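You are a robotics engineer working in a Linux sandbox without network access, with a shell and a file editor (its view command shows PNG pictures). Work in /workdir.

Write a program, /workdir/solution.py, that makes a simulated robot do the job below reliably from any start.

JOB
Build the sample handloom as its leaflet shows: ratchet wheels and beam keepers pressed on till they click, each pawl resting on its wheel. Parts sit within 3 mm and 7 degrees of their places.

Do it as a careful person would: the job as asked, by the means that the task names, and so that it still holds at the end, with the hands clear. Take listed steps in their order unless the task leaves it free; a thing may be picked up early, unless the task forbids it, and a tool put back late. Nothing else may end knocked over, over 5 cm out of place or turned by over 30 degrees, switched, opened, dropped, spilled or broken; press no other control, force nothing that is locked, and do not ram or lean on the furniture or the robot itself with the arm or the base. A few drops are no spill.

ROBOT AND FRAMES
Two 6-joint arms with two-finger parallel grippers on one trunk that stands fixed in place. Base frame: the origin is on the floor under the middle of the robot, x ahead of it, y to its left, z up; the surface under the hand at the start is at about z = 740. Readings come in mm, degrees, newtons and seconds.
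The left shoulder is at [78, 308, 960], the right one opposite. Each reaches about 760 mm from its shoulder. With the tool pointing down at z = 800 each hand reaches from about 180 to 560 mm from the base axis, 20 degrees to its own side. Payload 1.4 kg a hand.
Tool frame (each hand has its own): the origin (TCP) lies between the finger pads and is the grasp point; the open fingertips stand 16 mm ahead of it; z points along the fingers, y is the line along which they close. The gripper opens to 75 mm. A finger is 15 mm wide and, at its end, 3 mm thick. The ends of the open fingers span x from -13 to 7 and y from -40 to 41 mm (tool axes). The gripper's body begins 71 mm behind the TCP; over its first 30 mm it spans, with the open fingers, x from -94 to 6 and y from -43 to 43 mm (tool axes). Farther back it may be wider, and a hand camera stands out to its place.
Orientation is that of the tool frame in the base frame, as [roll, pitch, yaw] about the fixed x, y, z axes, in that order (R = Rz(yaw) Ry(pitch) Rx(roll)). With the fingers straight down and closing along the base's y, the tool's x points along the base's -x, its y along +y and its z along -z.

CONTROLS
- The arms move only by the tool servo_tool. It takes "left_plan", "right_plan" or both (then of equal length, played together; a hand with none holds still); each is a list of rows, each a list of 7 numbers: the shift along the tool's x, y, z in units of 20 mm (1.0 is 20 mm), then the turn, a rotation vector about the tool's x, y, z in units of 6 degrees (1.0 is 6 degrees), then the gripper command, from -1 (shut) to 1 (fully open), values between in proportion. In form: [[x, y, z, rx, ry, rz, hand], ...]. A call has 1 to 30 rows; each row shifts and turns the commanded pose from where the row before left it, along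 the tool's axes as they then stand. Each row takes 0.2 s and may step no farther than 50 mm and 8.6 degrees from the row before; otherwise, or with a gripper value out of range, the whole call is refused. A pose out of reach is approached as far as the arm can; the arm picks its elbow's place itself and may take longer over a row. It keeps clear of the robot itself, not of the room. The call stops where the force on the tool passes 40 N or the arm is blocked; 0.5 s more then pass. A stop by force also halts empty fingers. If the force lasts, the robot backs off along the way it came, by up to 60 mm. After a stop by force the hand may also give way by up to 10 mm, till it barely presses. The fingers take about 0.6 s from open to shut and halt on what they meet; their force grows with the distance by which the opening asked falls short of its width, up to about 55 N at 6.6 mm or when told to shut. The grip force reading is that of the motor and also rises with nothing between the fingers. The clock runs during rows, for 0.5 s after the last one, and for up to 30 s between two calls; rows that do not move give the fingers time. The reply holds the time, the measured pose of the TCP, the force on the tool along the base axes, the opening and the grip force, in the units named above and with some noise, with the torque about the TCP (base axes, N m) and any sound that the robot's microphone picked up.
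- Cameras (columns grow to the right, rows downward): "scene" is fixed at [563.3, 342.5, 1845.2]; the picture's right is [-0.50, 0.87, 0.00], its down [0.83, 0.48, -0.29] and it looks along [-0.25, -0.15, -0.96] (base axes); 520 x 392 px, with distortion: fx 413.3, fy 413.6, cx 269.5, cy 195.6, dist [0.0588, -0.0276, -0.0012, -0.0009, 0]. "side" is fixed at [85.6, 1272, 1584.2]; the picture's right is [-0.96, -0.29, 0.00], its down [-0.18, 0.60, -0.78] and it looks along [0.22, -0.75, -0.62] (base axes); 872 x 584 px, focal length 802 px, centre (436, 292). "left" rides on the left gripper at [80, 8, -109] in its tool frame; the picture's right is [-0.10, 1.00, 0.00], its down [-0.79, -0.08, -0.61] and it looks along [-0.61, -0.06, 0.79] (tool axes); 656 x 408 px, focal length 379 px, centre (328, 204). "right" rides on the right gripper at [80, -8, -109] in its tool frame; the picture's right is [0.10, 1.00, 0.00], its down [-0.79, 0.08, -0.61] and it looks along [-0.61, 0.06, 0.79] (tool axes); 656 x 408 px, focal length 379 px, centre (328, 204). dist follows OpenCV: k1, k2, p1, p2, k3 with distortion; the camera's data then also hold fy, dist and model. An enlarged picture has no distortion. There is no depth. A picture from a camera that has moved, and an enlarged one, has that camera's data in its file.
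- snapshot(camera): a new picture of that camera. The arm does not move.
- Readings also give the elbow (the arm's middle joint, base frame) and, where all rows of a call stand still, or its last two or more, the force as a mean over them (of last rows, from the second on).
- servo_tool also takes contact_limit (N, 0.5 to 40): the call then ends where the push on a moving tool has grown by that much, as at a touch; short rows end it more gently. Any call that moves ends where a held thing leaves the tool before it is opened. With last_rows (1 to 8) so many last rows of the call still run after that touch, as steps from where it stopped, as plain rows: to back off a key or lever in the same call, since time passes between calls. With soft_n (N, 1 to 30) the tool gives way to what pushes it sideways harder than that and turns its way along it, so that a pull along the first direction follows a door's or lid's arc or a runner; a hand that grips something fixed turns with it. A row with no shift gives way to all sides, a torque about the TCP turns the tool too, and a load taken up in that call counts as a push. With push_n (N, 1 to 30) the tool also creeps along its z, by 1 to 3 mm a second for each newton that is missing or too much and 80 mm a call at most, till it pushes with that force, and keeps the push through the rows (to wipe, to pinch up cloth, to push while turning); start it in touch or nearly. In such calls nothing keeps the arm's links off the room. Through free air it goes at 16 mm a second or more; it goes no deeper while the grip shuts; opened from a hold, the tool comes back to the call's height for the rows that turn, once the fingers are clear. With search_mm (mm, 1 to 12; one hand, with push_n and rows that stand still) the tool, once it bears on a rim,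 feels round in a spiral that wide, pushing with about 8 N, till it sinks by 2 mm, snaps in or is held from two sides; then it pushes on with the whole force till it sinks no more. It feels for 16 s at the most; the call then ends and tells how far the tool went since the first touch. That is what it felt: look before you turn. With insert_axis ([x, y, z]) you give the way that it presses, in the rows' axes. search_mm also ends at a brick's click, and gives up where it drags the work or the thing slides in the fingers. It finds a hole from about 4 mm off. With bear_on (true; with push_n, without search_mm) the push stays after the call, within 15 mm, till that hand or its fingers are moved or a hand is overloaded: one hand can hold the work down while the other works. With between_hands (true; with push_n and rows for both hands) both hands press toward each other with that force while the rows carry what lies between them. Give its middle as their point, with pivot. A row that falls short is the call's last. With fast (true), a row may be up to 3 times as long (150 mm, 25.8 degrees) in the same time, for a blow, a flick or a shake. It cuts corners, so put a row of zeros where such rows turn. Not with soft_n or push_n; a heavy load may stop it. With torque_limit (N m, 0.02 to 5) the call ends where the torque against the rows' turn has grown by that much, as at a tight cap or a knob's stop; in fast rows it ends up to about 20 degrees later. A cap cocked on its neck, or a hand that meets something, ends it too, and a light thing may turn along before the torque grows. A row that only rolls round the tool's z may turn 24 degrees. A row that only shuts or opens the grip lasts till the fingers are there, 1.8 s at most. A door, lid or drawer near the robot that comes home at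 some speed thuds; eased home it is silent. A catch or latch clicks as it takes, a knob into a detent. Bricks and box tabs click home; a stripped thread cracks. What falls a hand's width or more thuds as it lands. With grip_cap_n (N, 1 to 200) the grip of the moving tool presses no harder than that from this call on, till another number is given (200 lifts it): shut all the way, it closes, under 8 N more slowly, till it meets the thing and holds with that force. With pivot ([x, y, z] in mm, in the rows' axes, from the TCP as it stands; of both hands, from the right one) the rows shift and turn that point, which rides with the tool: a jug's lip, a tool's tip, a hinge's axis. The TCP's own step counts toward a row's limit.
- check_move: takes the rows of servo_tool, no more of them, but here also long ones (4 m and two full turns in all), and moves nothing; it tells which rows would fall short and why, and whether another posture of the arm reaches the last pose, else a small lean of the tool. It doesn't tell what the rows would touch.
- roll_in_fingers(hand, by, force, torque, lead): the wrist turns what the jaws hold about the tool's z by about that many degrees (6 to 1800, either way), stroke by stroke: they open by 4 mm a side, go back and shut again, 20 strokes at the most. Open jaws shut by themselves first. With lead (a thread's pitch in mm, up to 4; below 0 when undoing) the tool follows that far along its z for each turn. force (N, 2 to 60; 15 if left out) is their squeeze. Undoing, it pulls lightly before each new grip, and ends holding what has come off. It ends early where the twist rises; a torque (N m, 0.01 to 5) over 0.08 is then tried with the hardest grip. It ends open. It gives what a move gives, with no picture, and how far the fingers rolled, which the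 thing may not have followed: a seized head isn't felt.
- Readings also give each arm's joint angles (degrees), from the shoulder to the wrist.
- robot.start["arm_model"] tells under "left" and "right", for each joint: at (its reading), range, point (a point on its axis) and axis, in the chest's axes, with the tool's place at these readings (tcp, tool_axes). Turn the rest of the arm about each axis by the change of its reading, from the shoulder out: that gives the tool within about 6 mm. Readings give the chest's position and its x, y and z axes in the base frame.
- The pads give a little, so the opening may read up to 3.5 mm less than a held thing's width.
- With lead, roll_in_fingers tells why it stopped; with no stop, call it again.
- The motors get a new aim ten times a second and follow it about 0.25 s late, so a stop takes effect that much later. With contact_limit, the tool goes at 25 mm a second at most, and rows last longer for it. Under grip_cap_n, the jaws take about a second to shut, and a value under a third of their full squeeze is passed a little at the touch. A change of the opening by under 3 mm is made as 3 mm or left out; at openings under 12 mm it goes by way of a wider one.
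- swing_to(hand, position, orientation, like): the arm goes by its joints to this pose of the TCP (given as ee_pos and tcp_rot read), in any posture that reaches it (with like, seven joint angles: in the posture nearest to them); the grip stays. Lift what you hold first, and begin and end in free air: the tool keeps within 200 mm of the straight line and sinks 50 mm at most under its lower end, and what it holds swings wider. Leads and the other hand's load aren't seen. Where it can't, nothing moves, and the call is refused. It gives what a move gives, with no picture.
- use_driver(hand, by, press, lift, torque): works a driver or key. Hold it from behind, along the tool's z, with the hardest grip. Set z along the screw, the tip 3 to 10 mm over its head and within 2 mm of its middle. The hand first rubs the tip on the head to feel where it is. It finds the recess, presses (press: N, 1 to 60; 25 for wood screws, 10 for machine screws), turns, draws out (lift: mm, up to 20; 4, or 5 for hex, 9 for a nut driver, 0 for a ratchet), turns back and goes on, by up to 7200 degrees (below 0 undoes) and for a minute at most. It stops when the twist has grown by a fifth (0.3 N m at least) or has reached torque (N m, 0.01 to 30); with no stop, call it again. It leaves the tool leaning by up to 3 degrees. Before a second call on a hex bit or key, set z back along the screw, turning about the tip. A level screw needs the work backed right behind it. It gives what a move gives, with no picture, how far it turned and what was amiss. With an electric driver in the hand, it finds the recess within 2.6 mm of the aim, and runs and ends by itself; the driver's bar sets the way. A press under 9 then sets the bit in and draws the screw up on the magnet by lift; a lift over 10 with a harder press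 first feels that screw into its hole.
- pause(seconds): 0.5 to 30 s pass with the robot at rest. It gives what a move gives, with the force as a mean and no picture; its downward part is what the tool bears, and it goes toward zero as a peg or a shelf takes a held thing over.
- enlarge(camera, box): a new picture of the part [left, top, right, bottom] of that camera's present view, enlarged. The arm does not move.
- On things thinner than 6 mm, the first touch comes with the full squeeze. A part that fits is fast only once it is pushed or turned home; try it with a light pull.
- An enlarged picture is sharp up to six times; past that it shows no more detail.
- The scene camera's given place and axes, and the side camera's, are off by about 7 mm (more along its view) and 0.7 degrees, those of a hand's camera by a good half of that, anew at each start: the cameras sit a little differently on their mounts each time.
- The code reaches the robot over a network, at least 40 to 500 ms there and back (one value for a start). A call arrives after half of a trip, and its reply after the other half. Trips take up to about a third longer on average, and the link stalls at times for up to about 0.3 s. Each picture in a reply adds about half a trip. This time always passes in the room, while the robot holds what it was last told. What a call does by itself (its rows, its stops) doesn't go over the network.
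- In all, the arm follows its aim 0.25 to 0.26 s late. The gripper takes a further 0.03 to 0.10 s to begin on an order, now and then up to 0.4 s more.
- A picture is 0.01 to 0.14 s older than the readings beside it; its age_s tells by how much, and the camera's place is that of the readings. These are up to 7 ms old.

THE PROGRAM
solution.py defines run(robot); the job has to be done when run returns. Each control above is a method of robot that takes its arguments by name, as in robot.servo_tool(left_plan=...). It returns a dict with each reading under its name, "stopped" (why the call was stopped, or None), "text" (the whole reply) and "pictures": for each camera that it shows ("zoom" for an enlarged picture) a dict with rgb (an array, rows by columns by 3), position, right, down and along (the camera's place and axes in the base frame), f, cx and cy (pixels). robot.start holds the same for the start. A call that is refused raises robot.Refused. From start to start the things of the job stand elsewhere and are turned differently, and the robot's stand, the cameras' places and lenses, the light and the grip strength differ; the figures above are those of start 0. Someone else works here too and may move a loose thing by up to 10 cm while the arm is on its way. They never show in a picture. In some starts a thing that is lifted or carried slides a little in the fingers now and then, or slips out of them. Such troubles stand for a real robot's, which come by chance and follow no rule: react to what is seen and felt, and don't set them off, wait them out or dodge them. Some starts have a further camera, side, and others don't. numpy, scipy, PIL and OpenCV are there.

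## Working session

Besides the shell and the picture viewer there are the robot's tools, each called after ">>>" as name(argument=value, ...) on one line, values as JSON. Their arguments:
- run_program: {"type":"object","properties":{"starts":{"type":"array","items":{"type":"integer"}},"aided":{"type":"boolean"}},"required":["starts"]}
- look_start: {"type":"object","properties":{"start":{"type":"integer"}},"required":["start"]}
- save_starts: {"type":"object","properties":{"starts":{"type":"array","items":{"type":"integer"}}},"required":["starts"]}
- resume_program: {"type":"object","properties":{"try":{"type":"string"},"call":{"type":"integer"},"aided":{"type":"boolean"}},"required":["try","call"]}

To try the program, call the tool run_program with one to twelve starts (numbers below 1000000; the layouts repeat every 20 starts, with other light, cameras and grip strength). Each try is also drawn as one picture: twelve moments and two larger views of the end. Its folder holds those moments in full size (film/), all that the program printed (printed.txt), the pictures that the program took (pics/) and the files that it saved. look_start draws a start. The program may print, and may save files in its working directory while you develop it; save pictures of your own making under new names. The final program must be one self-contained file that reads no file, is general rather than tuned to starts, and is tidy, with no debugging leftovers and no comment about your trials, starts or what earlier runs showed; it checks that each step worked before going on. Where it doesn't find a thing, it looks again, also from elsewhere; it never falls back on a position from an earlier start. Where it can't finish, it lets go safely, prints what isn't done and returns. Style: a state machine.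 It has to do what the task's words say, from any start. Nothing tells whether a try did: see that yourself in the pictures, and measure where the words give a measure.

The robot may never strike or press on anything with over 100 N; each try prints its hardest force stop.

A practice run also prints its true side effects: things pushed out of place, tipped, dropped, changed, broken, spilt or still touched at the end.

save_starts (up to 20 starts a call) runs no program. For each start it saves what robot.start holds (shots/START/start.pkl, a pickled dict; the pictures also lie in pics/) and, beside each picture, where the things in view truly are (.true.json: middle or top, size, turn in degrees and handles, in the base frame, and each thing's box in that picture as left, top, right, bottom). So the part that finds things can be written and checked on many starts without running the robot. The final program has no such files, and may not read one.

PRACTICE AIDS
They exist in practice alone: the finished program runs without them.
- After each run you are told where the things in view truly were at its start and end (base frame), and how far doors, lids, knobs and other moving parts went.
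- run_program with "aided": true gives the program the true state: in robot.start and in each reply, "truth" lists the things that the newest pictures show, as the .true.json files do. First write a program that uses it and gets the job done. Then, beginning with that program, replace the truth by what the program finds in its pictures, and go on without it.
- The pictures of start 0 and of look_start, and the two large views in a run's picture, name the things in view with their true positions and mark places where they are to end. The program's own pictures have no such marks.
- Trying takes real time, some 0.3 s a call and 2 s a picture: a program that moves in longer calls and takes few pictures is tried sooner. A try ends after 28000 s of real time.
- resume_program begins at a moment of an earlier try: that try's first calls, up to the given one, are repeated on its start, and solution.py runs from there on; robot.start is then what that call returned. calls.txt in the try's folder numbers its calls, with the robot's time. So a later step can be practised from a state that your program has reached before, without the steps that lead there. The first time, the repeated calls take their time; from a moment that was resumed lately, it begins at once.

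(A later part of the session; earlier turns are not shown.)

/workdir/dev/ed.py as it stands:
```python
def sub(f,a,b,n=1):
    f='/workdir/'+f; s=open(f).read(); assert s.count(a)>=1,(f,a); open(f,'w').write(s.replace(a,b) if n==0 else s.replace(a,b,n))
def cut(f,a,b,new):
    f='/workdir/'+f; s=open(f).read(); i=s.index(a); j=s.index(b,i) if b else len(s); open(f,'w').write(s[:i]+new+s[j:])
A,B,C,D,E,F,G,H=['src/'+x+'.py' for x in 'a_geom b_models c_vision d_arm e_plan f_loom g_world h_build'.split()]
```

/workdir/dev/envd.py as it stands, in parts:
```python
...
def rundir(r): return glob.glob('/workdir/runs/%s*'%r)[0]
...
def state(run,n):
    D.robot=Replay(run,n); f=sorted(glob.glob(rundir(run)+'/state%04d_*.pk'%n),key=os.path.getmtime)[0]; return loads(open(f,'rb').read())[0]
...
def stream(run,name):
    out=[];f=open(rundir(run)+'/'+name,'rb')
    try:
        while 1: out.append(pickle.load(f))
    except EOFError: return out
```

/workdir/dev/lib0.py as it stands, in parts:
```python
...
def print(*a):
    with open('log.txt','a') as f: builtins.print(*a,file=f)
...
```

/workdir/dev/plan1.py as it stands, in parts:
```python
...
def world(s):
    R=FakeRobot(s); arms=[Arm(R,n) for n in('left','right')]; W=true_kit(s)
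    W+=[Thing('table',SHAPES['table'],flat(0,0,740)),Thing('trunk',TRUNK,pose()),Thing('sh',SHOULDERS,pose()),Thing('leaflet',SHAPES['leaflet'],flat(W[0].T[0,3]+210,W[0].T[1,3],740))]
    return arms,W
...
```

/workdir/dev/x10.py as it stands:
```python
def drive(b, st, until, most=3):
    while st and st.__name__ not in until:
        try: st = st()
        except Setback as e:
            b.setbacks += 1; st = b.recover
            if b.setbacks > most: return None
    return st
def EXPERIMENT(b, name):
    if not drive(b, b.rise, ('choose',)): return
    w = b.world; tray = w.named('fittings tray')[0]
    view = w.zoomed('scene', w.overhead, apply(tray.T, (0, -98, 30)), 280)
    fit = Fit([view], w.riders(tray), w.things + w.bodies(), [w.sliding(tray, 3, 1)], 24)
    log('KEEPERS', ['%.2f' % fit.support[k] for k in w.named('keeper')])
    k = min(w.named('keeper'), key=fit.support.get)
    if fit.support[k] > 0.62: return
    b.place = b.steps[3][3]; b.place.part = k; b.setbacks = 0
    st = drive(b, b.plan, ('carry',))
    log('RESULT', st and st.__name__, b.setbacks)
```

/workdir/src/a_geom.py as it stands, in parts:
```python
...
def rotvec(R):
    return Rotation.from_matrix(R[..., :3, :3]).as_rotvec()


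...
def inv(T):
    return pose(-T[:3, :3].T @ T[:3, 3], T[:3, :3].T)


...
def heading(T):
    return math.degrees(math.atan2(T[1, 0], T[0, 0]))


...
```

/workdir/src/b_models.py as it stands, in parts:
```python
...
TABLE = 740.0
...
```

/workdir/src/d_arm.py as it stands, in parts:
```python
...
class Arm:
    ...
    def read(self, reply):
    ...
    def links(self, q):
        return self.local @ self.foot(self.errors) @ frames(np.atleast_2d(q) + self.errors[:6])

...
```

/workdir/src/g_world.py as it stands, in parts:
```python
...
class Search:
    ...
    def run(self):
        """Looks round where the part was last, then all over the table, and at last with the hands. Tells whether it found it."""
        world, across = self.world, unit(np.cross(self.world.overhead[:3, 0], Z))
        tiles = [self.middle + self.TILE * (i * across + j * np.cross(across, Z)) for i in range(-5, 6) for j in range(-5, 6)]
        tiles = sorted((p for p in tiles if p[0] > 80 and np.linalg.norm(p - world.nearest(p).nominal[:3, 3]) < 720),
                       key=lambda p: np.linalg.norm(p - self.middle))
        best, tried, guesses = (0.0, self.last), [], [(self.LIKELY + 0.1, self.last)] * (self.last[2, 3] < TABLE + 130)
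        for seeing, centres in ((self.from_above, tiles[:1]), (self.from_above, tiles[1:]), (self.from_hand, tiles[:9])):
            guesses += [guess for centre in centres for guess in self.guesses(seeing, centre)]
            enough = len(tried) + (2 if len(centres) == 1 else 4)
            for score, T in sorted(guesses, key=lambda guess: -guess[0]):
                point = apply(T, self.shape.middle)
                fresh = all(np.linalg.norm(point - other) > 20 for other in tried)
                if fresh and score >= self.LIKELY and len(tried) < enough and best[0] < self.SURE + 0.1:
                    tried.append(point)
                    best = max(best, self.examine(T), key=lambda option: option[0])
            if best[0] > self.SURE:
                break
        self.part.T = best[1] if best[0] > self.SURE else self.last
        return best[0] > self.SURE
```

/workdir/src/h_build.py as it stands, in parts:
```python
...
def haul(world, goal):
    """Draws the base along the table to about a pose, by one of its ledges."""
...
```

>>> run_program(starts=[1,3,5,7,8,11,13,15,16,18])

```text
start 1: the program ran to its end; ended at 124 s after 46 calls; force stops 0; side effects: none; picture: runs/044_start1/film.png
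truly, at the start (base frame, mm): loom base middle [432.0, 161.0, 751.0], turned -87.0 degrees; pinned loom side middle [383.0, 554.0, 801.0], turned -3.0 degrees; cross rail middle [380.0, 506.0, 771.0], turned -3.0 degrees; cloth beam middle [366.0, -73.0, 772.0], turned -85.0 degrees; pawl middle [410.0, -232.0, 751.0], turned 5.0 degrees; heddle post middle [253.0, 405.0, 804.0], turned -93.0 degrees; plain loom side middle [386.0, 608.0, 801.0], turned -3.0 degrees; cross rail middle [378.0, 464.0, 771.0], turned -3.0 degrees; warp beam middle [371.0, -137.0, 772.0], turned -85.0 degrees; pawl middle [488.0, -226.0, 751.0], turned 5.0 degrees; heddle post middle [496.0, 392.0, 804.0], turned -93.0 degrees; heddle middle [376.0, 422.0, 794.0], turned -3.0 degrees; sample shuttle middle [375.0, -185.0, 755.0], turned -85.0 degrees; beam keeper middle [278.0, -292.0, 764.0], turned 5.0 degrees; beam keeper middle [348.0, -286.0, 764.0], turned 5.0 degrees; beam keeper middle [528.0, -278.0, 760.0], turned 84.0 degrees
truly, at the end (base frame, mm): loom base middle [432.0, 161.0, 751.0], turned -87.0 degrees; pinned loom side middle [383.0, 554.0, 801.0], turned -3.0 degrees; cross rail middle [380.0, 506.0, 771.0], turned -3.0 degrees; cloth beam middle [366.0, -73.0, 772.0], turned -85.0 degrees; pawl middle [410.0, -232.0, 751.0], turned 5.0 degrees; heddle post middle [253.0, 405.0, 804.0], turned -93.0 degrees; plain loom side middle [386.0, 608.0, 801.0], turned -3.0 degrees; cross rail middle [378.0, 464.0, 771.0], turned -3.0 degrees; warp beam middle [371.0, -137.0, 772.0], turned -85.0 degrees; pawl middle [488.0, -226.0, 751.0], turned 5.0 degrees; heddle post middle [496.0, 392.0, 804.0], turned -93.0 degrees; heddle middle [376.0, 422.0, 794.0], turned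 -3.0 degrees; sample shuttle middle [375.0, -185.0, 755.0], turned -85.0 degrees; beam keeper middle [278.0, -292.0, 764.0], turned 5.0 degrees; beam keeper middle [348.0, -286.0, 764.0], turned 5.0 degrees; beam keeper middle [528.0, -278.0, 760.0], turned 84.0 degrees
~~~~~~~~~~~~~~~~~~~~~~~~~~~~~~~~
TypeError: can't multiply sequence by non-int of type 'numpy.bool'

start 3: the program ran to its end; ended at 124 s after 44 calls; force stops 0; side effects: none; picture: runs/044_start3/film.png
truly, at the start (base frame, mm): loom base middle [343.0, 245.0, 751.0], turned -175.0 degrees; pinned loom side middle [336.0, 660.0, 801.0], turned -9.0 degrees; cross rail middle [328.0, 612.0, 771.0], turned -9.0 degrees; cloth beam middle [375.0, 45.0, 772.0], turned -98.0 degrees; pawl middle [384.0, -120.0, 751.0], turned -8.0 degrees; heddle post middle [190.0, 526.0, 804.0], turned -99.0 degrees; plain loom side middle [345.0, 713.0, 801.0], turned -9.0 degrees; cross rail middle [321.0, 571.0, 771.0], turned -9.0 degrees; warp beam middle [367.0, -18.0, 772.0], turned -98.0 degrees; pawl middle [462.0, -130.0, 751.0], turned -8.0 degrees; heddle post middle [431.0, 486.0, 804.0], turned -99.0 degrees; heddle middle [314.0, 530.0, 794.0], turned -9.0 degrees; sample shuttle middle [360.0, -66.0, 755.0], turned -98.0 degrees; beam keeper middle [243.0, -149.0, 764.0], turned -8.0 degrees; beam keeper middle [313.0, -158.0, 764.0], turned -8.0 degrees; beam keeper middle [382.0, -168.0, 764.0], turned -8.0 degrees
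truly, at the end (base frame, mm): loom base middle [343.0, 245.0, 751.0], turned -175.0 degrees; pinned loom side middle [336.0, 660.0, 801.0], turned -9.0 degrees; cross rail middle [328.0, 612.0, 771.0], turned -9.0 degrees; cloth beam middle [375.0, 45.0, 772.0], turned -98.0 degrees; pawl middle [384.0, -120.0, 751.0], turned -8.0 degrees; heddle post middle [190.0, 526.0, 804.0], turned -99.0 degrees; plain loom side middle [345.0, 713.0, 801.0], turned -9.0 degrees; cross rail middle [321.0, 571.0, 771.0], turned -9.0 degrees; warp beam middle [367.0, -18.0, 772.0], turned -98.0 degrees; pawl middle [462.0, -130.0, 751.0], turned -8.0 degrees; heddle post middle [431.0, 486.0, 804.0], turned -99.0 degrees; heddle middle [314.0, 530.0, 794.0], turned -9.0 degrees; sample shuttle middle [360.0, -66.0, 755.0], turned -98.0 degrees; beam keeper middle [243.0, -149.0, 764.0], turned -8.0 degrees; beam keeper middle [313.0, -158.0, 764.0], turned -8.0 degrees; beam keeper middle [382.0, -168.0, 764.0], turned -8.0 degrees
~~~~~~~~~~~~~~~~~~~~~~~~~~~~~~~~
TypeError: can't multiply sequence by non-int of type 'numpy.bool'

start 5: the program ran to its end; ended at 154 s after 51 calls; force stops 0; side effects: none; picture: runs/044_start5/film.png
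truly, at the start (base frame, mm): loom base middle [482.0, 307.0, 751.0], turned -89.0 degrees; pinned loom side middle [438.0, 687.0, 801.0], turned 2.0 degrees; cross rail middle [440.0, 639.0, 771.0], turned 2.0 degrees; cloth beam middle [423.0, 69.0, 772.0], turned -92.0 degrees; pawl middle [447.0, -94.0, 751.0], turned -2.0 degrees; heddle post middle [322.0, 527.0, 804.0], turned -88.0 degrees; plain loom side middle [436.0, 741.0, 801.0], turned 2.0 degrees; cross rail middle [441.0, 597.0, 771.0], turned 2.0 degrees; warp beam middle [421.0, 5.0, 772.0], turned -92.0 degrees; pawl middle [525.0, -96.0, 751.0], turned -2.0 degrees; heddle post middle [565.0, 535.0, 804.0], turned -88.0 degrees; heddle middle [443.0, 555.0, 794.0], turned 2.0 degrees; sample shuttle middle [418.0, -42.0, 755.0], turned -92.0 degrees; beam keeper middle [310.0, -137.0, 764.0], turned -2.0 degrees; beam keeper middle [380.0, -139.0, 764.0], turned -2.0 degrees; beam keeper middle [450.0, -142.0, 764.0], turned -2.0 degrees
truly, at the end (base frame, mm): loom base middle [420.0, 307.0, 751.0], turned -90.0 degrees; pinned loom side middle [438.0, 687.0, 801.0], turned 2.0 degrees; cross rail middle [440.0, 639.0, 771.0], turned 2.0 degrees; cloth beam middle [423.0, 69.0, 772.0], turned -92.0 degrees; pawl middle [447.0, -94.0, 751.0], turned -2.0 degrees; heddle post middle [322.0, 527.0, 804.0], turned -88.0 degrees; plain loom side middle [436.0, 741.0, 801.0], turned 2.0 degrees; cross rail middle [441.0, 597.0, 771.0], turned 2.0 degrees; warp beam middle [421.0, 5.0, 772.0], turned -92.0 degrees; pawl middle [525.0, -96.0, 751.0], turned -2.0 degrees; heddle post middle [565.0, 535.0, 804.0], turned -88.0 degrees; heddle middle [443.0, 555.0, 794.0], turned 2.0 degrees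; sample shuttle middle [418.0, -42.0, 755.0], turned -92.0 degrees; beam keeper middle [310.0, -137.0, 764.0], turned -2.0 degrees; beam keeper middle [380.0, -139.0, 764.0], turned -2.0 degrees; beam keeper middle [450.0, -142.0, 764.0], turned -2.0 degrees

start 7: the program ran to its end; ended at 119 s after 43 calls; force stops 0; side effects: none; picture: runs/044_start7/film.png
truly, at the start (base frame, mm): loom base middle [372.0, 260.0, 751.0], turned -90.0 degrees; pinned loom side middle [330.0, 644.0, 801.0], turned 3.0 degrees; cross rail middle [332.0, 596.0, 771.0], turned 3.0 degrees; cloth beam middle [355.0, 22.0, 772.0], turned -94.0 degrees; pawl middle [374.0, -142.0, 751.0], turned -4.0 degrees; heddle post middle [215.0, 483.0, 804.0], turned -87.0 degrees; plain loom side middle [328.0, 698.0, 801.0], turned 3.0 degrees; cross rail middle [334.0, 554.0, 771.0], turned 3.0 degrees; warp beam middle [351.0, -42.0, 772.0], turned -94.0 degrees; pawl middle [452.0, -147.0, 751.0], turned -4.0 degrees; heddle post middle [459.0, 494.0, 804.0], turned -87.0 degrees; heddle middle [336.0, 512.0, 794.0], turned 3.0 degrees; sample shuttle middle [347.0, -89.0, 755.0], turned -94.0 degrees; beam keeper middle [214.0, -86.0, 753.0], turned -8.0 degrees; beam keeper middle [305.0, -185.0, 764.0], turned -4.0 degrees; beam keeper middle [375.0, -190.0, 764.0], turned -4.0 degrees
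truly, at the end (base frame, mm): loom base middle [372.0, 260.0, 751.0], turned -90.0 degrees; pinned loom side middle [330.0, 644.0, 801.0], turned 3.0 degrees; cross rail middle [332.0, 596.0, 771.0], turned 3.0 degrees; cloth beam middle [355.0, 22.0, 772.0], turned -94.0 degrees; pawl middle [374.0, -142.0, 751.0], turned -4.0 degrees; heddle post middle [215.0, 483.0, 804.0], turned -87.0 degrees; plain loom side middle [328.0, 698.0, 801.0], turned 3.0 degrees; cross rail middle [334.0, 554.0, 771.0], turned 3.0 degrees; warp beam middle [351.0, -42.0, 772.0], turned -94.0 degrees; pawl middle [452.0, -147.0, 751.0], turned -4.0 degrees; heddle post middle [459.0, 494.0, 804.0], turned -87.0 degrees; heddle middle [336.0, 512.0, 794.0], turned 3.0 degrees; sample shuttle middle [347.0, -89.0, 755.0], turned -94.0 degrees; beam keeper middle [214.0, -86.0, 753.0], turned -8.0 degrees; beam keeper middle [305.0, -185.0, 764.0], turned -4.0 degrees; beam keeper middle [375.0, -190.0, 764.0], turned -4.0 degrees
~~~~~~~~~~~~~~~~~~~~~~~~~~~~~~~~
TypeError: can't multiply sequence by non-int of type 'numpy.bool'

start 8: the program ran to its end; ended at 217 s after 80 calls; force stops 0; side effects: none; picture: runs/044_start8/film.png
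truly, at the start (base frame, mm): loom base middle [413.0, 201.0, 751.0], turned -174.0 degrees; pinned loom side middle [352.0, 565.0, 801.0], turned 1.0 degrees; cross rail middle [353.0, 517.0, 771.0], turned 1.0 degrees; cloth beam middle [370.0, -25.0, 772.0], turned -92.0 degrees; pawl middle [395.0, -188.0, 751.0], turned -2.0 degrees; heddle post middle [233.0, 406.0, 804.0], turned -89.0 degrees; plain loom side middle [350.0, 619.0, 801.0], turned 1.0 degrees; cross rail middle [354.0, 475.0, 771.0], turned 1.0 degrees; warp beam middle [368.0, -89.0, 772.0], turned -92.0 degrees; pawl middle [473.0, -190.0, 751.0], turned -2.0 degrees; heddle post middle [477.0, 412.0, 804.0], turned -89.0 degrees; heddle middle [355.0, 433.0, 794.0], turned 1.0 degrees; sample shuttle middle [366.0, -137.0, 755.0], turned -92.0 degrees; beam keeper middle [258.0, -231.0, 764.0], turned -2.0 degrees; beam keeper middle [328.0, -234.0, 764.0], turned -2.0 degrees; beam keeper middle [560.0, -247.0, 747.0], turned -93.0 degrees
truly, at the end (base frame, mm): loom base middle [382.0, 205.0, 751.0], turned -171.0 degrees; pinned loom side middle [352.0, 565.0, 801.0], turned 1.0 degrees; cross rail middle [353.0, 517.0, 771.0], turned 1.0 degrees; cloth beam middle [370.0, -25.0, 772.0], turned -92.0 degrees; pawl middle [395.0, -188.0, 751.0], turned -2.0 degrees; heddle post middle [233.0, 406.0, 804.0], turned -89.0 degrees; plain loom side middle [350.0, 619.0, 801.0], turned 1.0 degrees; cross rail middle [354.0, 475.0, 771.0], turned 1.0 degrees; warp beam middle [368.0, -89.0, 772.0], turned -92.0 degrees; pawl middle [473.0, -190.0, 751.0], turned -2.0 degrees; heddle post middle [477.0, 412.0, 804.0], turned -89.0 degrees; heddle middle [355.0, 433.0, 794.0], turned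 1.0 degrees; sample shuttle middle [366.0, -137.0, 755.0], turned -92.0 degrees; beam keeper middle [258.0, -231.0, 764.0], turned -2.0 degrees; beam keeper middle [328.0, -234.0, 764.0], turned -2.0 degrees; beam keeper middle [560.0, -247.0, 747.0], turned -93.0 degrees
~~~~~~~~~~~~~~~~~~~~~~~~~~~~~~~~
TypeError: can't multiply sequence by non-int of type 'numpy.bool'

start 11: the program ran to its end; ended at 179 s after 66 calls; force stops 0; side effects: none; picture: runs/044_start11/film.png
truly, at the start (base frame, mm): loom base middle [536.0, 208.0, 751.0], turned -88.0 degrees; pinned loom side middle [462.0, 611.0, 801.0], turned 10.0 degrees; cross rail middle [470.0, 564.0, 771.0], turned 10.0 degrees; cloth beam middle [483.0, -12.0, 772.0], turned -90.0 degrees; pawl middle [513.0, -174.0, 751.0], turned 0.0 degrees; heddle post middle [368.0, 437.0, 804.0], turned -80.0 degrees; plain loom side middle [453.0, 665.0, 801.0], turned 10.0 degrees; cross rail middle [477.0, 523.0, 771.0], turned 10.0 degrees; warp beam middle [482.0, -76.0, 772.0], turned -90.0 degrees; pawl middle [591.0, -174.0, 751.0], turned 0.0 degrees; heddle post middle [609.0, 478.0, 804.0], turned -80.0 degrees; heddle middle [484.0, 481.0, 794.0], turned 10.0 degrees; sample shuttle middle [482.0, -124.0, 755.0], turned -90.0 degrees; beam keeper middle [377.0, -222.0, 764.0], turned 0.0 degrees; beam keeper middle [447.0, -222.0, 764.0], turned 0.0 degrees; beam keeper middle [629.0, -237.0, 760.0], turned 93.0 degrees
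truly, at the end (base frame, mm): loom base middle [443.0, 204.0, 751.0], turned -88.0 degrees; pinned loom side middle [462.0, 611.0, 801.0], turned 10.0 degrees; cross rail middle [470.0, 564.0, 771.0], turned 10.0 degrees; cloth beam middle [483.0, -12.0, 772.0], turned -90.0 degrees; pawl middle [513.0, -174.0, 751.0], turned 0.0 degrees; heddle post middle [368.0, 437.0, 804.0], turned -80.0 degrees; plain loom side middle [453.0, 665.0, 801.0], turned 10.0 degrees; cross rail middle [477.0, 523.0, 771.0], turned 10.0 degrees; warp beam middle [482.0, -76.0, 772.0], turned -90.0 degrees; pawl middle [591.0, -174.0, 751.0], turned 0.0 degrees; heddle post middle [609.0, 478.0, 804.0], turned -80.0 degrees; heddle middle [484.0, 481.0, 794.0], turned 10.0 degrees; sample shuttle middle [482.0, -124.0, 755.0], turned -90.0 degrees; beam keeper middle [377.0, -222.0, 764.0], turned 0.0 degrees; beam keeper middle [447.0, -222.0, 764.0], turned 0.0 degrees; beam keeper middle [629.0, -237.0, 760.0], turned 93.0 degrees
~~~~~~~~~~~~~~~~~~~~~~~~~~~~~~~~
TypeError: can't multiply sequence by non-int of type 'numpy.bool'

start 13: the program ran to its end; ended at 103 s after 40 calls; force stops 0; side effects: none; picture: runs/044_start13/film.png
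truly, at the start (base frame, mm): loom base middle [418.0, 177.0, 751.0], turned -88.0 degrees; pinned loom side middle [455.0, 554.0, 801.0], turned 1.0 degrees; cross rail middle [456.0, 506.0, 771.0], turned 1.0 degrees; cloth beam middle [405.0, -57.0, 772.0], turned -88.0 degrees; pawl middle [443.0, -217.0, 751.0], turned 2.0 degrees; heddle post middle [335.0, 397.0, 804.0], turned -89.0 degrees; plain loom side middle [455.0, 608.0, 801.0], turned 1.0 degrees; cross rail middle [456.0, 464.0, 771.0], turned 1.0 degrees; warp beam middle [408.0, -121.0, 772.0], turned -88.0 degrees; pawl middle [520.0, -214.0, 751.0], turned 2.0 degrees; heddle post middle [579.0, 399.0, 804.0], turned -89.0 degrees; heddle middle [457.0, 422.0, 794.0], turned 1.0 degrees; sample shuttle middle [409.0, -169.0, 755.0], turned -88.0 degrees; beam keeper middle [309.0, -271.0, 764.0], turned 2.0 degrees; beam keeper middle [379.0, -268.0, 764.0], turned 2.0 degrees; beam keeper middle [449.0, -265.0, 764.0], turned 2.0 degrees
truly, at the end (base frame, mm): loom base middle [418.0, 177.0, 751.0], turned -88.0 degrees; pinned loom side middle [455.0, 554.0, 801.0], turned 1.0 degrees; cross rail middle [456.0, 506.0, 771.0], turned 1.0 degrees; cloth beam middle [405.0, -57.0, 772.0], turned -88.0 degrees; pawl middle [443.0, -217.0, 751.0], turned 2.0 degrees; heddle post middle [335.0, 397.0, 804.0], turned -89.0 degrees; plain loom side middle [455.0, 608.0, 801.0], turned 1.0 degrees; cross rail middle [456.0, 464.0, 771.0], turned 1.0 degrees; warp beam middle [408.0, -121.0, 772.0], turned -88.0 degrees; pawl middle [520.0, -214.0, 751.0], turned 2.0 degrees; heddle post middle [579.0, 399.0, 804.0], turned -89.0 degrees; heddle middle [457.0, 422.0, 794.0], turned 1.0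 degrees; sample shuttle middle [409.0, -169.0, 755.0], turned -88.0 degrees; beam keeper middle [309.0, -271.0, 764.0], turned 2.0 degrees; beam keeper middle [379.0, -268.0, 764.0], turned 2.0 degrees; beam keeper middle [449.0, -265.0, 764.0], turned 2.0 degrees
~~~~~~~~~~~~~~~~~~~~~~~~~~~~~~~~
TypeError: can't multiply sequence by non-int of type 'numpy.bool'

start 15: the program ran to its end; ended at 109 s after 40 calls; force stops 0; side effects: none; picture: runs/044_start15/film.png
truly, at the start (base frame, mm): loom base middle [409.0, 261.0, 751.0], turned -93.0 degrees; pinned loom side middle [369.0, 647.0, 801.0], turned -1.0 degrees; cross rail middle [368.0, 599.0, 771.0], turned -1.0 degrees; cloth beam middle [357.0, 28.0, 772.0], turned -86.0 degrees; pawl middle [398.0, -132.0, 751.0], turned 4.0 degrees; heddle post middle [244.0, 494.0, 804.0], turned -91.0 degrees; plain loom side middle [371.0, 701.0, 801.0], turned -1.0 degrees; cross rail middle [367.0, 557.0, 771.0], turned -1.0 degrees; warp beam middle [361.0, -36.0, 772.0], turned -86.0 degrees; pawl middle [476.0, -127.0, 751.0], turned 4.0 degrees; heddle post middle [488.0, 488.0, 804.0], turned -91.0 degrees; heddle middle [366.0, 515.0, 794.0], turned -1.0 degrees; sample shuttle middle [364.0, -84.0, 755.0], turned -86.0 degrees; beam keeper middle [266.0, -189.0, 764.0], turned 4.0 degrees; beam keeper middle [336.0, -184.0, 764.0], turned 4.0 degrees; beam keeper middle [406.0, -180.0, 764.0], turned 4.0 degrees
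truly, at the end (base frame, mm): loom base middle [409.0, 261.0, 751.0], turned -93.0 degrees; pinned loom side middle [369.0, 647.0, 801.0], turned -1.0 degrees; cross rail middle [368.0, 599.0, 771.0], turned -1.0 degrees; cloth beam middle [357.0, 28.0, 772.0], turned -86.0 degrees; pawl middle [398.0, -132.0, 751.0], turned 4.0 degrees; heddle post middle [244.0, 494.0, 804.0], turned -91.0 degrees; plain loom side middle [371.0, 701.0, 801.0], turned -1.0 degrees; cross rail middle [367.0, 557.0, 771.0], turned -1.0 degrees; warp beam middle [361.0, -36.0, 772.0], turned -86.0 degrees; pawl middle [476.0, -127.0, 751.0], turned 4.0 degrees; heddle post middle [488.0, 488.0, 804.0], turned -91.0 degrees; heddle middle [366.0, 515.0, 794.0], turned -1.0 degrees; sample shuttle middle [364.0, -84.0, 755.0], turned -86.0 degrees; beam keeper middle [266.0, -189.0, 764.0], turned 4.0 degrees; beam keeper middle [336.0, -184.0, 764.0], turned 4.0 degrees; beam keeper middle [406.0, -180.0, 764.0], turned 4.0 degrees
~~~~~~~~~~~~~~~~~~~~~~~~~~~~~~~~
TypeError: can't multiply sequence by non-int of type 'numpy.bool'

start 16: the program ran to its end; ended at 306 s after 108 calls; force stops 0; side effects: none; picture: runs/044_start16/film.png
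truly, at the start (base frame, mm): loom base middle [490.0, 195.0, 751.0], turned -12.0 degrees; pinned loom side middle [498.0, 578.0, 801.0], turned -6.0 degrees; cross rail middle [493.0, 530.0, 771.0], turned -6.0 degrees; cloth beam middle [467.0, -21.0, 772.0], turned -90.0 degrees; pawl middle [496.0, -183.0, 751.0], turned 0.0 degrees; heddle post middle [360.0, 436.0, 804.0], turned -96.0 degrees; plain loom side middle [503.0, 632.0, 801.0], turned -6.0 degrees; cross rail middle [488.0, 489.0, 771.0], turned -6.0 degrees; warp beam middle [466.0, -85.0, 772.0], turned -90.0 degrees; pawl middle [574.0, -183.0, 751.0], turned 0.0 degrees; heddle post middle [603.0, 410.0, 804.0], turned -96.0 degrees; heddle middle [484.0, 447.0, 794.0], turned -6.0 degrees; sample shuttle middle [466.0, -133.0, 755.0], turned -90.0 degrees; beam keeper middle [360.0, -230.0, 764.0], turned 0.0 degrees; beam keeper middle [430.0, -231.0, 764.0], turned 0.0 degrees; beam keeper middle [339.0, -64.0, 753.0], turned -30.0 degrees
truly, at the end (base frame, mm): loom base middle [424.0, 197.0, 751.0], turned 5.0 degrees; pinned loom side middle [498.0, 578.0, 801.0], turned -6.0 degrees; cross rail middle [493.0, 530.0, 771.0], turned -6.0 degrees; cloth beam middle [467.0, -21.0, 772.0], turned -90.0 degrees; pawl middle [496.0, -183.0, 751.0], turned 0.0 degrees; heddle post middle [360.0, 436.0, 804.0], turned -96.0 degrees; plain loom side middle [503.0, 632.0, 801.0], turned -6.0 degrees; cross rail middle [488.0, 489.0, 771.0], turned -6.0 degrees; warp beam middle [466.0, -85.0, 772.0], turned -90.0 degrees; pawl middle [574.0, -183.0, 751.0], turned 0.0 degrees; heddle post middle [603.0, 410.0, 804.0], turned -96.0 degrees; heddle middle [484.0, 447.0, 794.0], turned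 -6.0 degrees; sample shuttle middle [466.0, -133.0, 755.0], turned -90.0 degrees; beam keeper middle [360.0, -230.0, 764.0], turned 0.0 degrees; beam keeper middle [430.0, -231.0, 764.0], turned 0.0 degrees; beam keeper middle [339.0, -64.0, 753.0], turned -30.0 degrees
~~~~~~~~~~~~~~~~~~~~~~~~~~~~~~~~
TypeError: can't multiply sequence by non-int of type 'numpy.bool'

start 18: the program ran to its end; ended at 117 s after 40 calls; force stops 0; side effects: none; picture: runs/044_start18/film.png
truly, at the start (base frame, mm): loom base middle [333.0, 317.0, 751.0], turned -83.0 degrees; pinned loom side middle [360.0, 712.0, 801.0], turned -2.0 degrees; cross rail middle [359.0, 664.0, 771.0], turned -2.0 degrees; cloth beam middle [329.0, 85.0, 772.0], turned -88.0 degrees; pawl middle [365.0, -76.0, 751.0], turned 2.0 degrees; heddle post middle [234.0, 559.0, 804.0], turned -92.0 degrees; plain loom side middle [362.0, 766.0, 801.0], turned -2.0 degrees; cross rail middle [358.0, 622.0, 771.0], turned -2.0 degrees; warp beam middle [331.0, 21.0, 772.0], turned -88.0 degrees; pawl middle [442.0, -74.0, 751.0], turned 2.0 degrees; heddle post middle [478.0, 552.0, 804.0], turned -92.0 degrees; heddle middle [356.0, 580.0, 794.0], turned -2.0 degrees; sample shuttle middle [332.0, -27.0, 755.0], turned -88.0 degrees; beam keeper middle [198.0, -139.0, 759.0], turned 0.0 degrees; beam keeper middle [300.0, -126.0, 764.0], turned 2.0 degrees; beam keeper middle [370.0, -124.0, 764.0], turned 2.0 degrees
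truly, at the end (base frame, mm): loom base middle [333.0, 317.0, 751.0], turned -83.0 degrees; pinned loom side middle [360.0, 712.0, 801.0], turned -2.0 degrees; cross rail middle [359.0, 664.0, 771.0], turned -2.0 degrees; cloth beam middle [329.0, 85.0, 772.0], turned -88.0 degrees; pawl middle [365.0, -76.0, 751.0], turned 2.0 degrees; heddle post middle [234.0, 559.0, 804.0], turned -92.0 degrees; plain loom side middle [362.0, 766.0, 801.0], turned -2.0 degrees; cross rail middle [358.0, 622.0, 771.0], turned -2.0 degrees; warp beam middle [331.0, 21.0, 772.0], turned -88.0 degrees; pawl middle [442.0, -74.0, 751.0], turned 2.0 degrees; heddle post middle [478.0, 552.0, 804.0], turned -92.0 degrees; heddle middle [356.0, 580.0, 794.0], turned -2.0 degrees; sample shuttle middle [332.0, -27.0, 755.0], turned -88.0 degrees; beam keeper middle [198.0, -139.0, 759.0], turned 0.0 degrees; beam keeper middle [300.0, -126.0, 764.0], turned 2.0 degrees; beam keeper middle [370.0, -124.0, 764.0], turned 2.0 degrees
~~~~~~~~~~~~~~~~~~~~~~~~~~~~~~~~
TypeError: can't multiply sequence by non-int of type 'numpy.bool'
```

```bash
cd /workdir; for d in runs/044_start*; do echo "-- $d"; grep -E "EFFORT.* [0-9]{1,3}\.[0-9]$|KEEPERS|EXAMINE|SETBACK|RESULT|PLAN keeper.*\]$|Error|END|STOPP|== (draw|put_down|offer)" $d/log.txt | grep -v "^[0-9]* *PLAN" | sed -E 's/ +/ /g; s/array//g' | cut -c1-150 | tail -12; done
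```

```text
-- runs/044_start1
34 EFFORT [427.3 167.3] -87 74.4
35 KEEPERS ['0.77', '0.85', '0.31', '0.88']
38 SETBACK the keeper is not where it was
TypeError: can't multiply sequence by non-int of type 'numpy.bool'
46 END clock 122 real 227
-- runs/044_start11
28 EFFORT [428.6 227.4] -73 9.2
28 EFFORT [403.6 215.4] -88 8.3
28 EFFORT [403.6 227.4] -73 9.2
28 EFFORT [378.6 215.4] -88 8.3
28 EFFORT [378.6 215.4] 92 8.7
28 EFFORT [378.6 227.4] -73 9.5
28 EFFORT [378.6 227.4] 107 8.9
54 EFFORT [435.8 211.3] -88 76.3
55 KEEPERS ['0.91', '0.98', '0.20', '0.19']
58 SETBACK the keeper is not where it was
TypeError: can't multiply sequence by non-int of type 'numpy.bool'
66 END clock 177 real 349
-- runs/044_start13
28 EFFORT [414.8 182.8] -88 73.5
29 KEEPERS ['0.94', '0.90', '0.92', '0.12']
32 SETBACK the keeper is not where it was
TypeError: can't multiply sequence by non-int of type 'numpy.bool'
40 END clock 102 real 214
-- runs/044_start15
28 EFFORT [405. 267.5] 87 75.6
28 EFFORT [405. 267.5] -93 67.7
29 KEEPERS ['0.98', '0.96', '0.87', '0.37']
32 SETBACK the keeper is not where it was
TypeError: can't multiply sequence by non-int of type 'numpy.bool'
40 END clock 108 real 192
-- runs/044_start16
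54 EFFORT [394.6 201.9] 3 13.4
74 == draw_near clock 192 real 376
74 EFFORT [415. 202.4] 169 12.4
74 EFFORT [415. 202.4] -176 10.8
74 EFFORT [415. 202.4] -161 11.1
74 EFFORT [390. 202.4] -11 9.9
74 EFFORT [390. 202.4] 169 10.8
74 EFFORT [390. 202.4] 4 12.4
97 KEEPERS ['1.00', '1.00', '0.00', '1.00']
100 SETBACK the keeper is not where it was
TypeError: can't multiply sequence by non-int of type 'numpy.bool'
108 END clock 304 real 469
-- runs/044_start18
26 EFFORT [329.6 312.6] 97 60.6
27 KEEPERS ['0.00', '0.84', '0.74', '0.94']
31 SETBACK the keeper is not where it was
TypeError: can't multiply sequence by non-int of type 'numpy.bool'
40 END clock 115 real 170
-- runs/044_start3
32 EFFORT [337.9 251.1] 5 58.6
33 KEEPERS ['0.98', '0.96', '0.87', '0.31']
36 SETBACK the keeper is not where it was
TypeError: can't multiply sequence by non-int of type 'numpy.bool'
44 END clock 121 real 200
-- runs/044_start5
26 EFFORT [378.8 299.9] -74 8.3
26 EFFORT [378.8 299.9] 106 9.6
26 EFFORT [353.8 299.9] 76 8.7
26 EFFORT [353.8 311.9] -89 8.2
26 EFFORT [353.8 311.9] 91 8.7
26 EFFORT [353.8 299.9] 106 8.7
26 EFFORT [328.8 299.9] 76 8.4
26 EFFORT [328.8 311.9] 91 8.4
26 EFFORT [328.8 299.9] 106 8.4
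50 EFFORT [416.2 312.1] -90 74.7
51 KEEPERS ['0.74', '0.72', '0.81', '0.89']
51 END clock 131 real 344
-- runs/044_start7
28 EFFORT [368. 266.1] 90 76.1
28 EFFORT [368. 266.1] -90 67.4
29 KEEPERS ['0.21', '0.96', '0.92', '0.92']
33 SETBACK the keeper is not where it was
TypeError: can't multiply sequence by non-int of type 'numpy.bool'
43 END clock 118 real 200
-- runs/044_start8
48 EFFORT [373.5 208.6] -7 10.4
48 EFFORT [373.5 208.6] 8 10.9
48 EFFORT [373.5 208.6] 23 11.1
48 EFFORT [348.5 208.6] -7 9.5
48 EFFORT [348.5 208.6] 8 10.4
48 EFFORT [348.5 208.6] 23 9.9
48 EFFORT [323.5 208.6] 23 9.1
68 EFFORT [391.9 210.5] 9 87.4
69 KEEPERS ['0.83', '0.96', '0.22', '0.94']
72 SETBACK the keeper is not where it was
TypeError: can't multiply sequence by non-int of type 'numpy.bool'
80 END clock 216 real 376
```

```bash
cd /workdir && python3 - <<'E'
exec(open('dev/ed.py').read())
sub(G,"        best, tried, guesses = (0.0, self.last), [], [(self.LIKELY + 0.1, self.last)] * (self.last[2, 3] < TABLE + 130)\n","        best, tried = (0.0, self.last), []\n        guesses = [(self.LIKELY + 0.1, self.last)] if self.last[2, 3] < TABLE + 130 else []\n")
E
cat > dev/t.py <<'E'
exec(open('dev/envd.py').read())
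for run,n0,n1 in(('044_start16',36,50),('044_start8',34,46),('044_start11',36,50)):
  J=stream(run,'joints.pk'); b=state(run,[int(f.split('state')[-1][:4]) for f in sorted(glob.glob(rundir(run)+'/state*draw_near*'))][0])
  print(run)
  for n,name,qs,q,F,k in J:
    if n0<=n<=n1:
        a=b.world.arms[name=='right']; A=a.links(qs[-1])[3,0]; T=a.links(q)[3,0]; print(n,name[0],'aim',A[:3,3].round(),'at',T[:3,3].round(),'rot',np.degrees(rotvec(T@inv(A))).round(),'z',T[:3,2].round(1),'hd %.0f'%heading(T),'F',F.round())
E
python3 dev/t.py | cut -c1-150; grep -E "draw_near|EFFORT.* [0-9]{2,4}\.[0-9]$" runs/044_start16/log.txt | grep -v "100[0-9]\.\|101[0-9]\." | cut -c1-60 | head -30
```

```text
044_start16
36 l aim [506. 298. 770.] at [519. 297. 767.] rot [-0. -3. -1.] z [ 0. -0. -1.] hd 168 F [6. 0. 1.]
37 l aim [490. 298. 769.] at [514. 297. 766.] rot [-0. -6. -1.] z [ 0. -0. -1.] hd 169 F [7. 0. 1.]
38 l aim [474. 298. 769.] at [506. 297. 766.] rot [-0. -7. -1.] z [ 0. -0. -1.] hd 171 F [ 6. -0.  1.]
39 l aim [458. 298. 768.] at [496. 296. 767.] rot [-0. -8. -0.] z [ 0. -0. -1.] hd 173 F [11. -1. -0.]
40 l aim [449. 298. 768.] at [486. 297. 766.] rot [-0. -8.  0.] z [ 0. -0. -1.] hd 175 F [ 9. -0. -0.]
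41 l aim [440. 298. 768.] at [477. 297. 766.] rot [-0. -9.  0.] z [ 0. -0. -1.] hd 176 F [ 2. -1.  0.]
42 l aim [430. 299. 768.] at [468. 298. 766.] rot [-0. -8.  0.] z [ 0. -0. -1.] hd 178 F [-1. -0.  1.]
43 l aim [421. 299. 768.] at [459. 298. 766.] rot [ 0. -8.  0.] z [ 0. -0. -1.] hd 179 F [ 7. -0. -0.]
44 l aim [412. 299. 768.] at [452. 298. 766.] rot [ 0. -8.  0.] z [ 0. -0. -1.] hd -180 F [7. 0. 0.]
45 l aim [402. 299. 768.] at [444. 298. 766.] rot [ 0. -9.  0.] z [ 0. -0. -1.] hd -178 F [ 5.  0. -0.]
46 l aim [393. 299. 768.] at [435. 300. 766.] rot [ 0. -9.  0.] z [ 0.1 -0.  -1. ] hd -177 F [ 8. -1.  1.]
47 l aim [435. 300. 766.] at [438. 299. 765.] rot [-0. -1.  0.] z [ 0.1 -0.  -1. ] hd -177 F [-2. -0.  2.]
48 l aim [435. 300. 766.] at [438. 299. 765.] rot [-0. -1.  0.] z [ 0.1 -0.  -1. ] hd -177 F [2. 0. 2.]
49 l aim [435. 300. 766.] at [437. 300. 765.] rot [-0. -0.  0.] z [ 0.1 -0.  -1. ] hd -177 F [-2. -0.  0.]
50 l aim [433. 300. 811.] at [430. 299. 804.] rot [-0.  1. -0.] z [ 0. -0. -1.] hd -177 F [-2. -0. -1.]
044_start8
34 l aim [413. 305. 769.] at [414. 304. 769.] rot [0. 0. 0.] z [ 0.  0. -1.] hd -174 F [ 1. -1.  0.]
35 l aim [413. 305. 769.] at [413. 304. 768.] rot [-0.  0. -0.] z [ 0. -0. -1.] hd -174 F [ 1. -0.  1.]
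36 l aim [397. 304. 770.] at [412. 305. 769.] rot [ 0. -3.  0.] z [ 0. -0. -1.] hd -174 F [ 8. -1. -2.]
37 l aim [380. 304. 770.] at [410. 304. 768.] rot [ 0. -6.  0.] z [ 0.1 -0.  -1. ] hd -174 F [ 4. -1. -0.]
38 l aim [362. 304. 770.] at [402. 305. 768.] rot [ 0. -9.  1.] z [ 0.1  0.  -1. ] hd -174 F [ 2. -0.  0.]
39 l aim [345. 304. 770.] at [391. 305. 768.] rot [  0. -10.   1.] z [ 0.1  0.  -1. ] hd -173 F [ 8. -1. -1.]
40 l aim [335. 304. 770.] at [381. 305. 768.] rot [  0. -10.   2.] z [ 0.1  0.  -1. ] hd -173 F [ 7. -1. -0.]
41 l aim [381. 305. 768.] at [383. 306. 768.] rot [ 0. -0.  0.] z [ 0.1  0.  -1. ] hd -172 F [-3. -1.  4.]
42 l aim [381. 305. 768.] at [383. 306. 768.] rot [ 0. -0.  0.] z [ 0.1  0.  -1. ] hd -172 F [-0. -1.  2.]
43 l aim [381. 305. 768.] at [383. 306. 768.] rot [ 0. -0.  0.] z [ 0.1  0.  -1. ] hd -172 F [ 1. -0.  2.]
44 l aim [378. 305. 813.] at [377. 306. 810.] rot [0. 1. 0.] z [ 0.  0. -1.] hd -173 F [-1. -0. -3.]
45 l aim [  46.  585. 1045.] at [  48.  586. 1044.] rot [-0.  0. -0.] z [-0.   0.5 -0.9] hd -85 F [1. 2. 0.]
044_start11
36 l aim [427. 211. 769.] at [427. 211. 768.] rot [ 0. -0.  0.] z [ 0. -0. -1.] hd 92 F [1. 0. 0.]
37 l aim [412. 213. 770.] at [424. 211. 768.] rot [-1. -2. -0.] z [ 0. -0. -1.] hd 92 F [ 5. -1.  1.]
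38 l aim [395. 214. 768.] at [417. 210. 768.] rot [-1. -4. -1.] z [ 0. -0. -1.] hd 92 F [ 7. -0.  0.]
39 l aim [378. 216. 767.] at [402. 209. 768.] rot [-1. -5. -1.] z [ 0. -0. -1.] hd 92 F [6. 0. 0.]
40 l aim [361. 217. 766.] at [389. 209. 768.] rot [-2. -6. -1.] z [ 0. -0. -1.] hd 92 F [-0.  1.  1.]
41 l aim [351. 217. 766.] at [381. 208. 768.] rot [-2. -6. -1.] z [ 0. -0. -1.] hd 92 F [ 8. -0. -0.]
42 l aim [342. 218. 766.] at [374. 208. 768.] rot [-2. -6. -1.] z [ 0. -0. -1.] hd 92 F [ 9. -1. -0.]
43 l aim [332. 218. 767.] at [361. 208. 768.] rot [-2. -5. -1.] z [ 0. -0. -1.] hd 92 F [ 7. -1. -0.]
44 l aim [322. 218. 767.] at [353. 208. 768.] rot [-2. -6. -1.] z [ 0. -0. -1.] hd 92 F [6. 0. 0.]
45 l aim [312. 219. 767.] at [340. 208. 768.] rot [-2. -5. -1.] z [ 0. -0. -1.] hd 92 F [ 6. -0. -0.]
46 l aim [302. 219. 767.] at [330. 208. 768.] rot [-2. -6. -1.] z [ 0. -0. -1.] hd 92 F [ 6. -1.  0.]
47 l aim [330. 208. 768.] at [332. 208. 769.] rot [ 0. -0. -0.] z [ 0. -0. -1.] hd 92 F [ 6. -2. -0.]
48 l aim [330. 208. 768.] at [332. 208. 769.] rot [ 0. -0. -0.] z [ 0. -0. -1.] hd 92 F [2. 0. 1.]
49 l aim [330. 208. 768.] at [332. 208. 768.] rot [ 0. -0. -0.] z [ 0. -0. -1.] hd 92 F [2. 0. 0.]
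50 l aim [330. 209. 813.] at [329. 210. 812.] rot [0. 0. 0.] z [ 0. -0. -1.] hd 92 F [-0.  1. -2.]
28    EFFORT [500.6 201.8] 168 4094.0
28    EFFORT [500.6 201.8] -12 2079.2
28 == draw_near  clock 60 real 190
28    EFFORT [450.6 201.8] -177 14.2
28    EFFORT [425.6 201.8] -27 11.3
28    EFFORT [425.6 201.8] 168 14.6
28    EFFORT [425.6 201.8] -177 11.2
28    EFFORT [400.6 201.8] 153 12.6
28    EFFORT [400.6 201.8] -12 10.8
28    EFFORT [400.6 201.8] 168 11.3
28    EFFORT [375.6 201.8] 3 11.0
54    EFFORT [444.6 201.9] 3 1079.4
54    EFFORT [444.6 201.9] -177 1087.1
54 == draw_near  clock 131 real 310
54    EFFORT [419.6 201.9] 168 13.1
54    EFFORT [419.6 201.9] -177 11.0
54    EFFORT [419.6 201.9] -162 10.7
54    EFFORT [394.6 201.9] -12 10.1
54    EFFORT [394.6 201.9] 168 11.0
54    EFFORT [394.6 201.9] 3 13.4
74    EFFORT [440.  202.4] 4 1078.1
74    EFFORT [440.  202.4] -176 1086.1
74 == draw_near  clock 192 real 376
74    EFFORT [415.  202.4] 169 12.4
74    EFFORT [415.  202.4] -176 10.8
74    EFFORT [415.  202.4] -161 11.1
74    EFFORT [390.  202.4] 169 10.8
74    EFFORT [390.  202.4] 4 12.4
96    EFFORT [434.6 203.9] 5 1077.2
96    EFFORT [434.6 203.9] -175 1085.7
```

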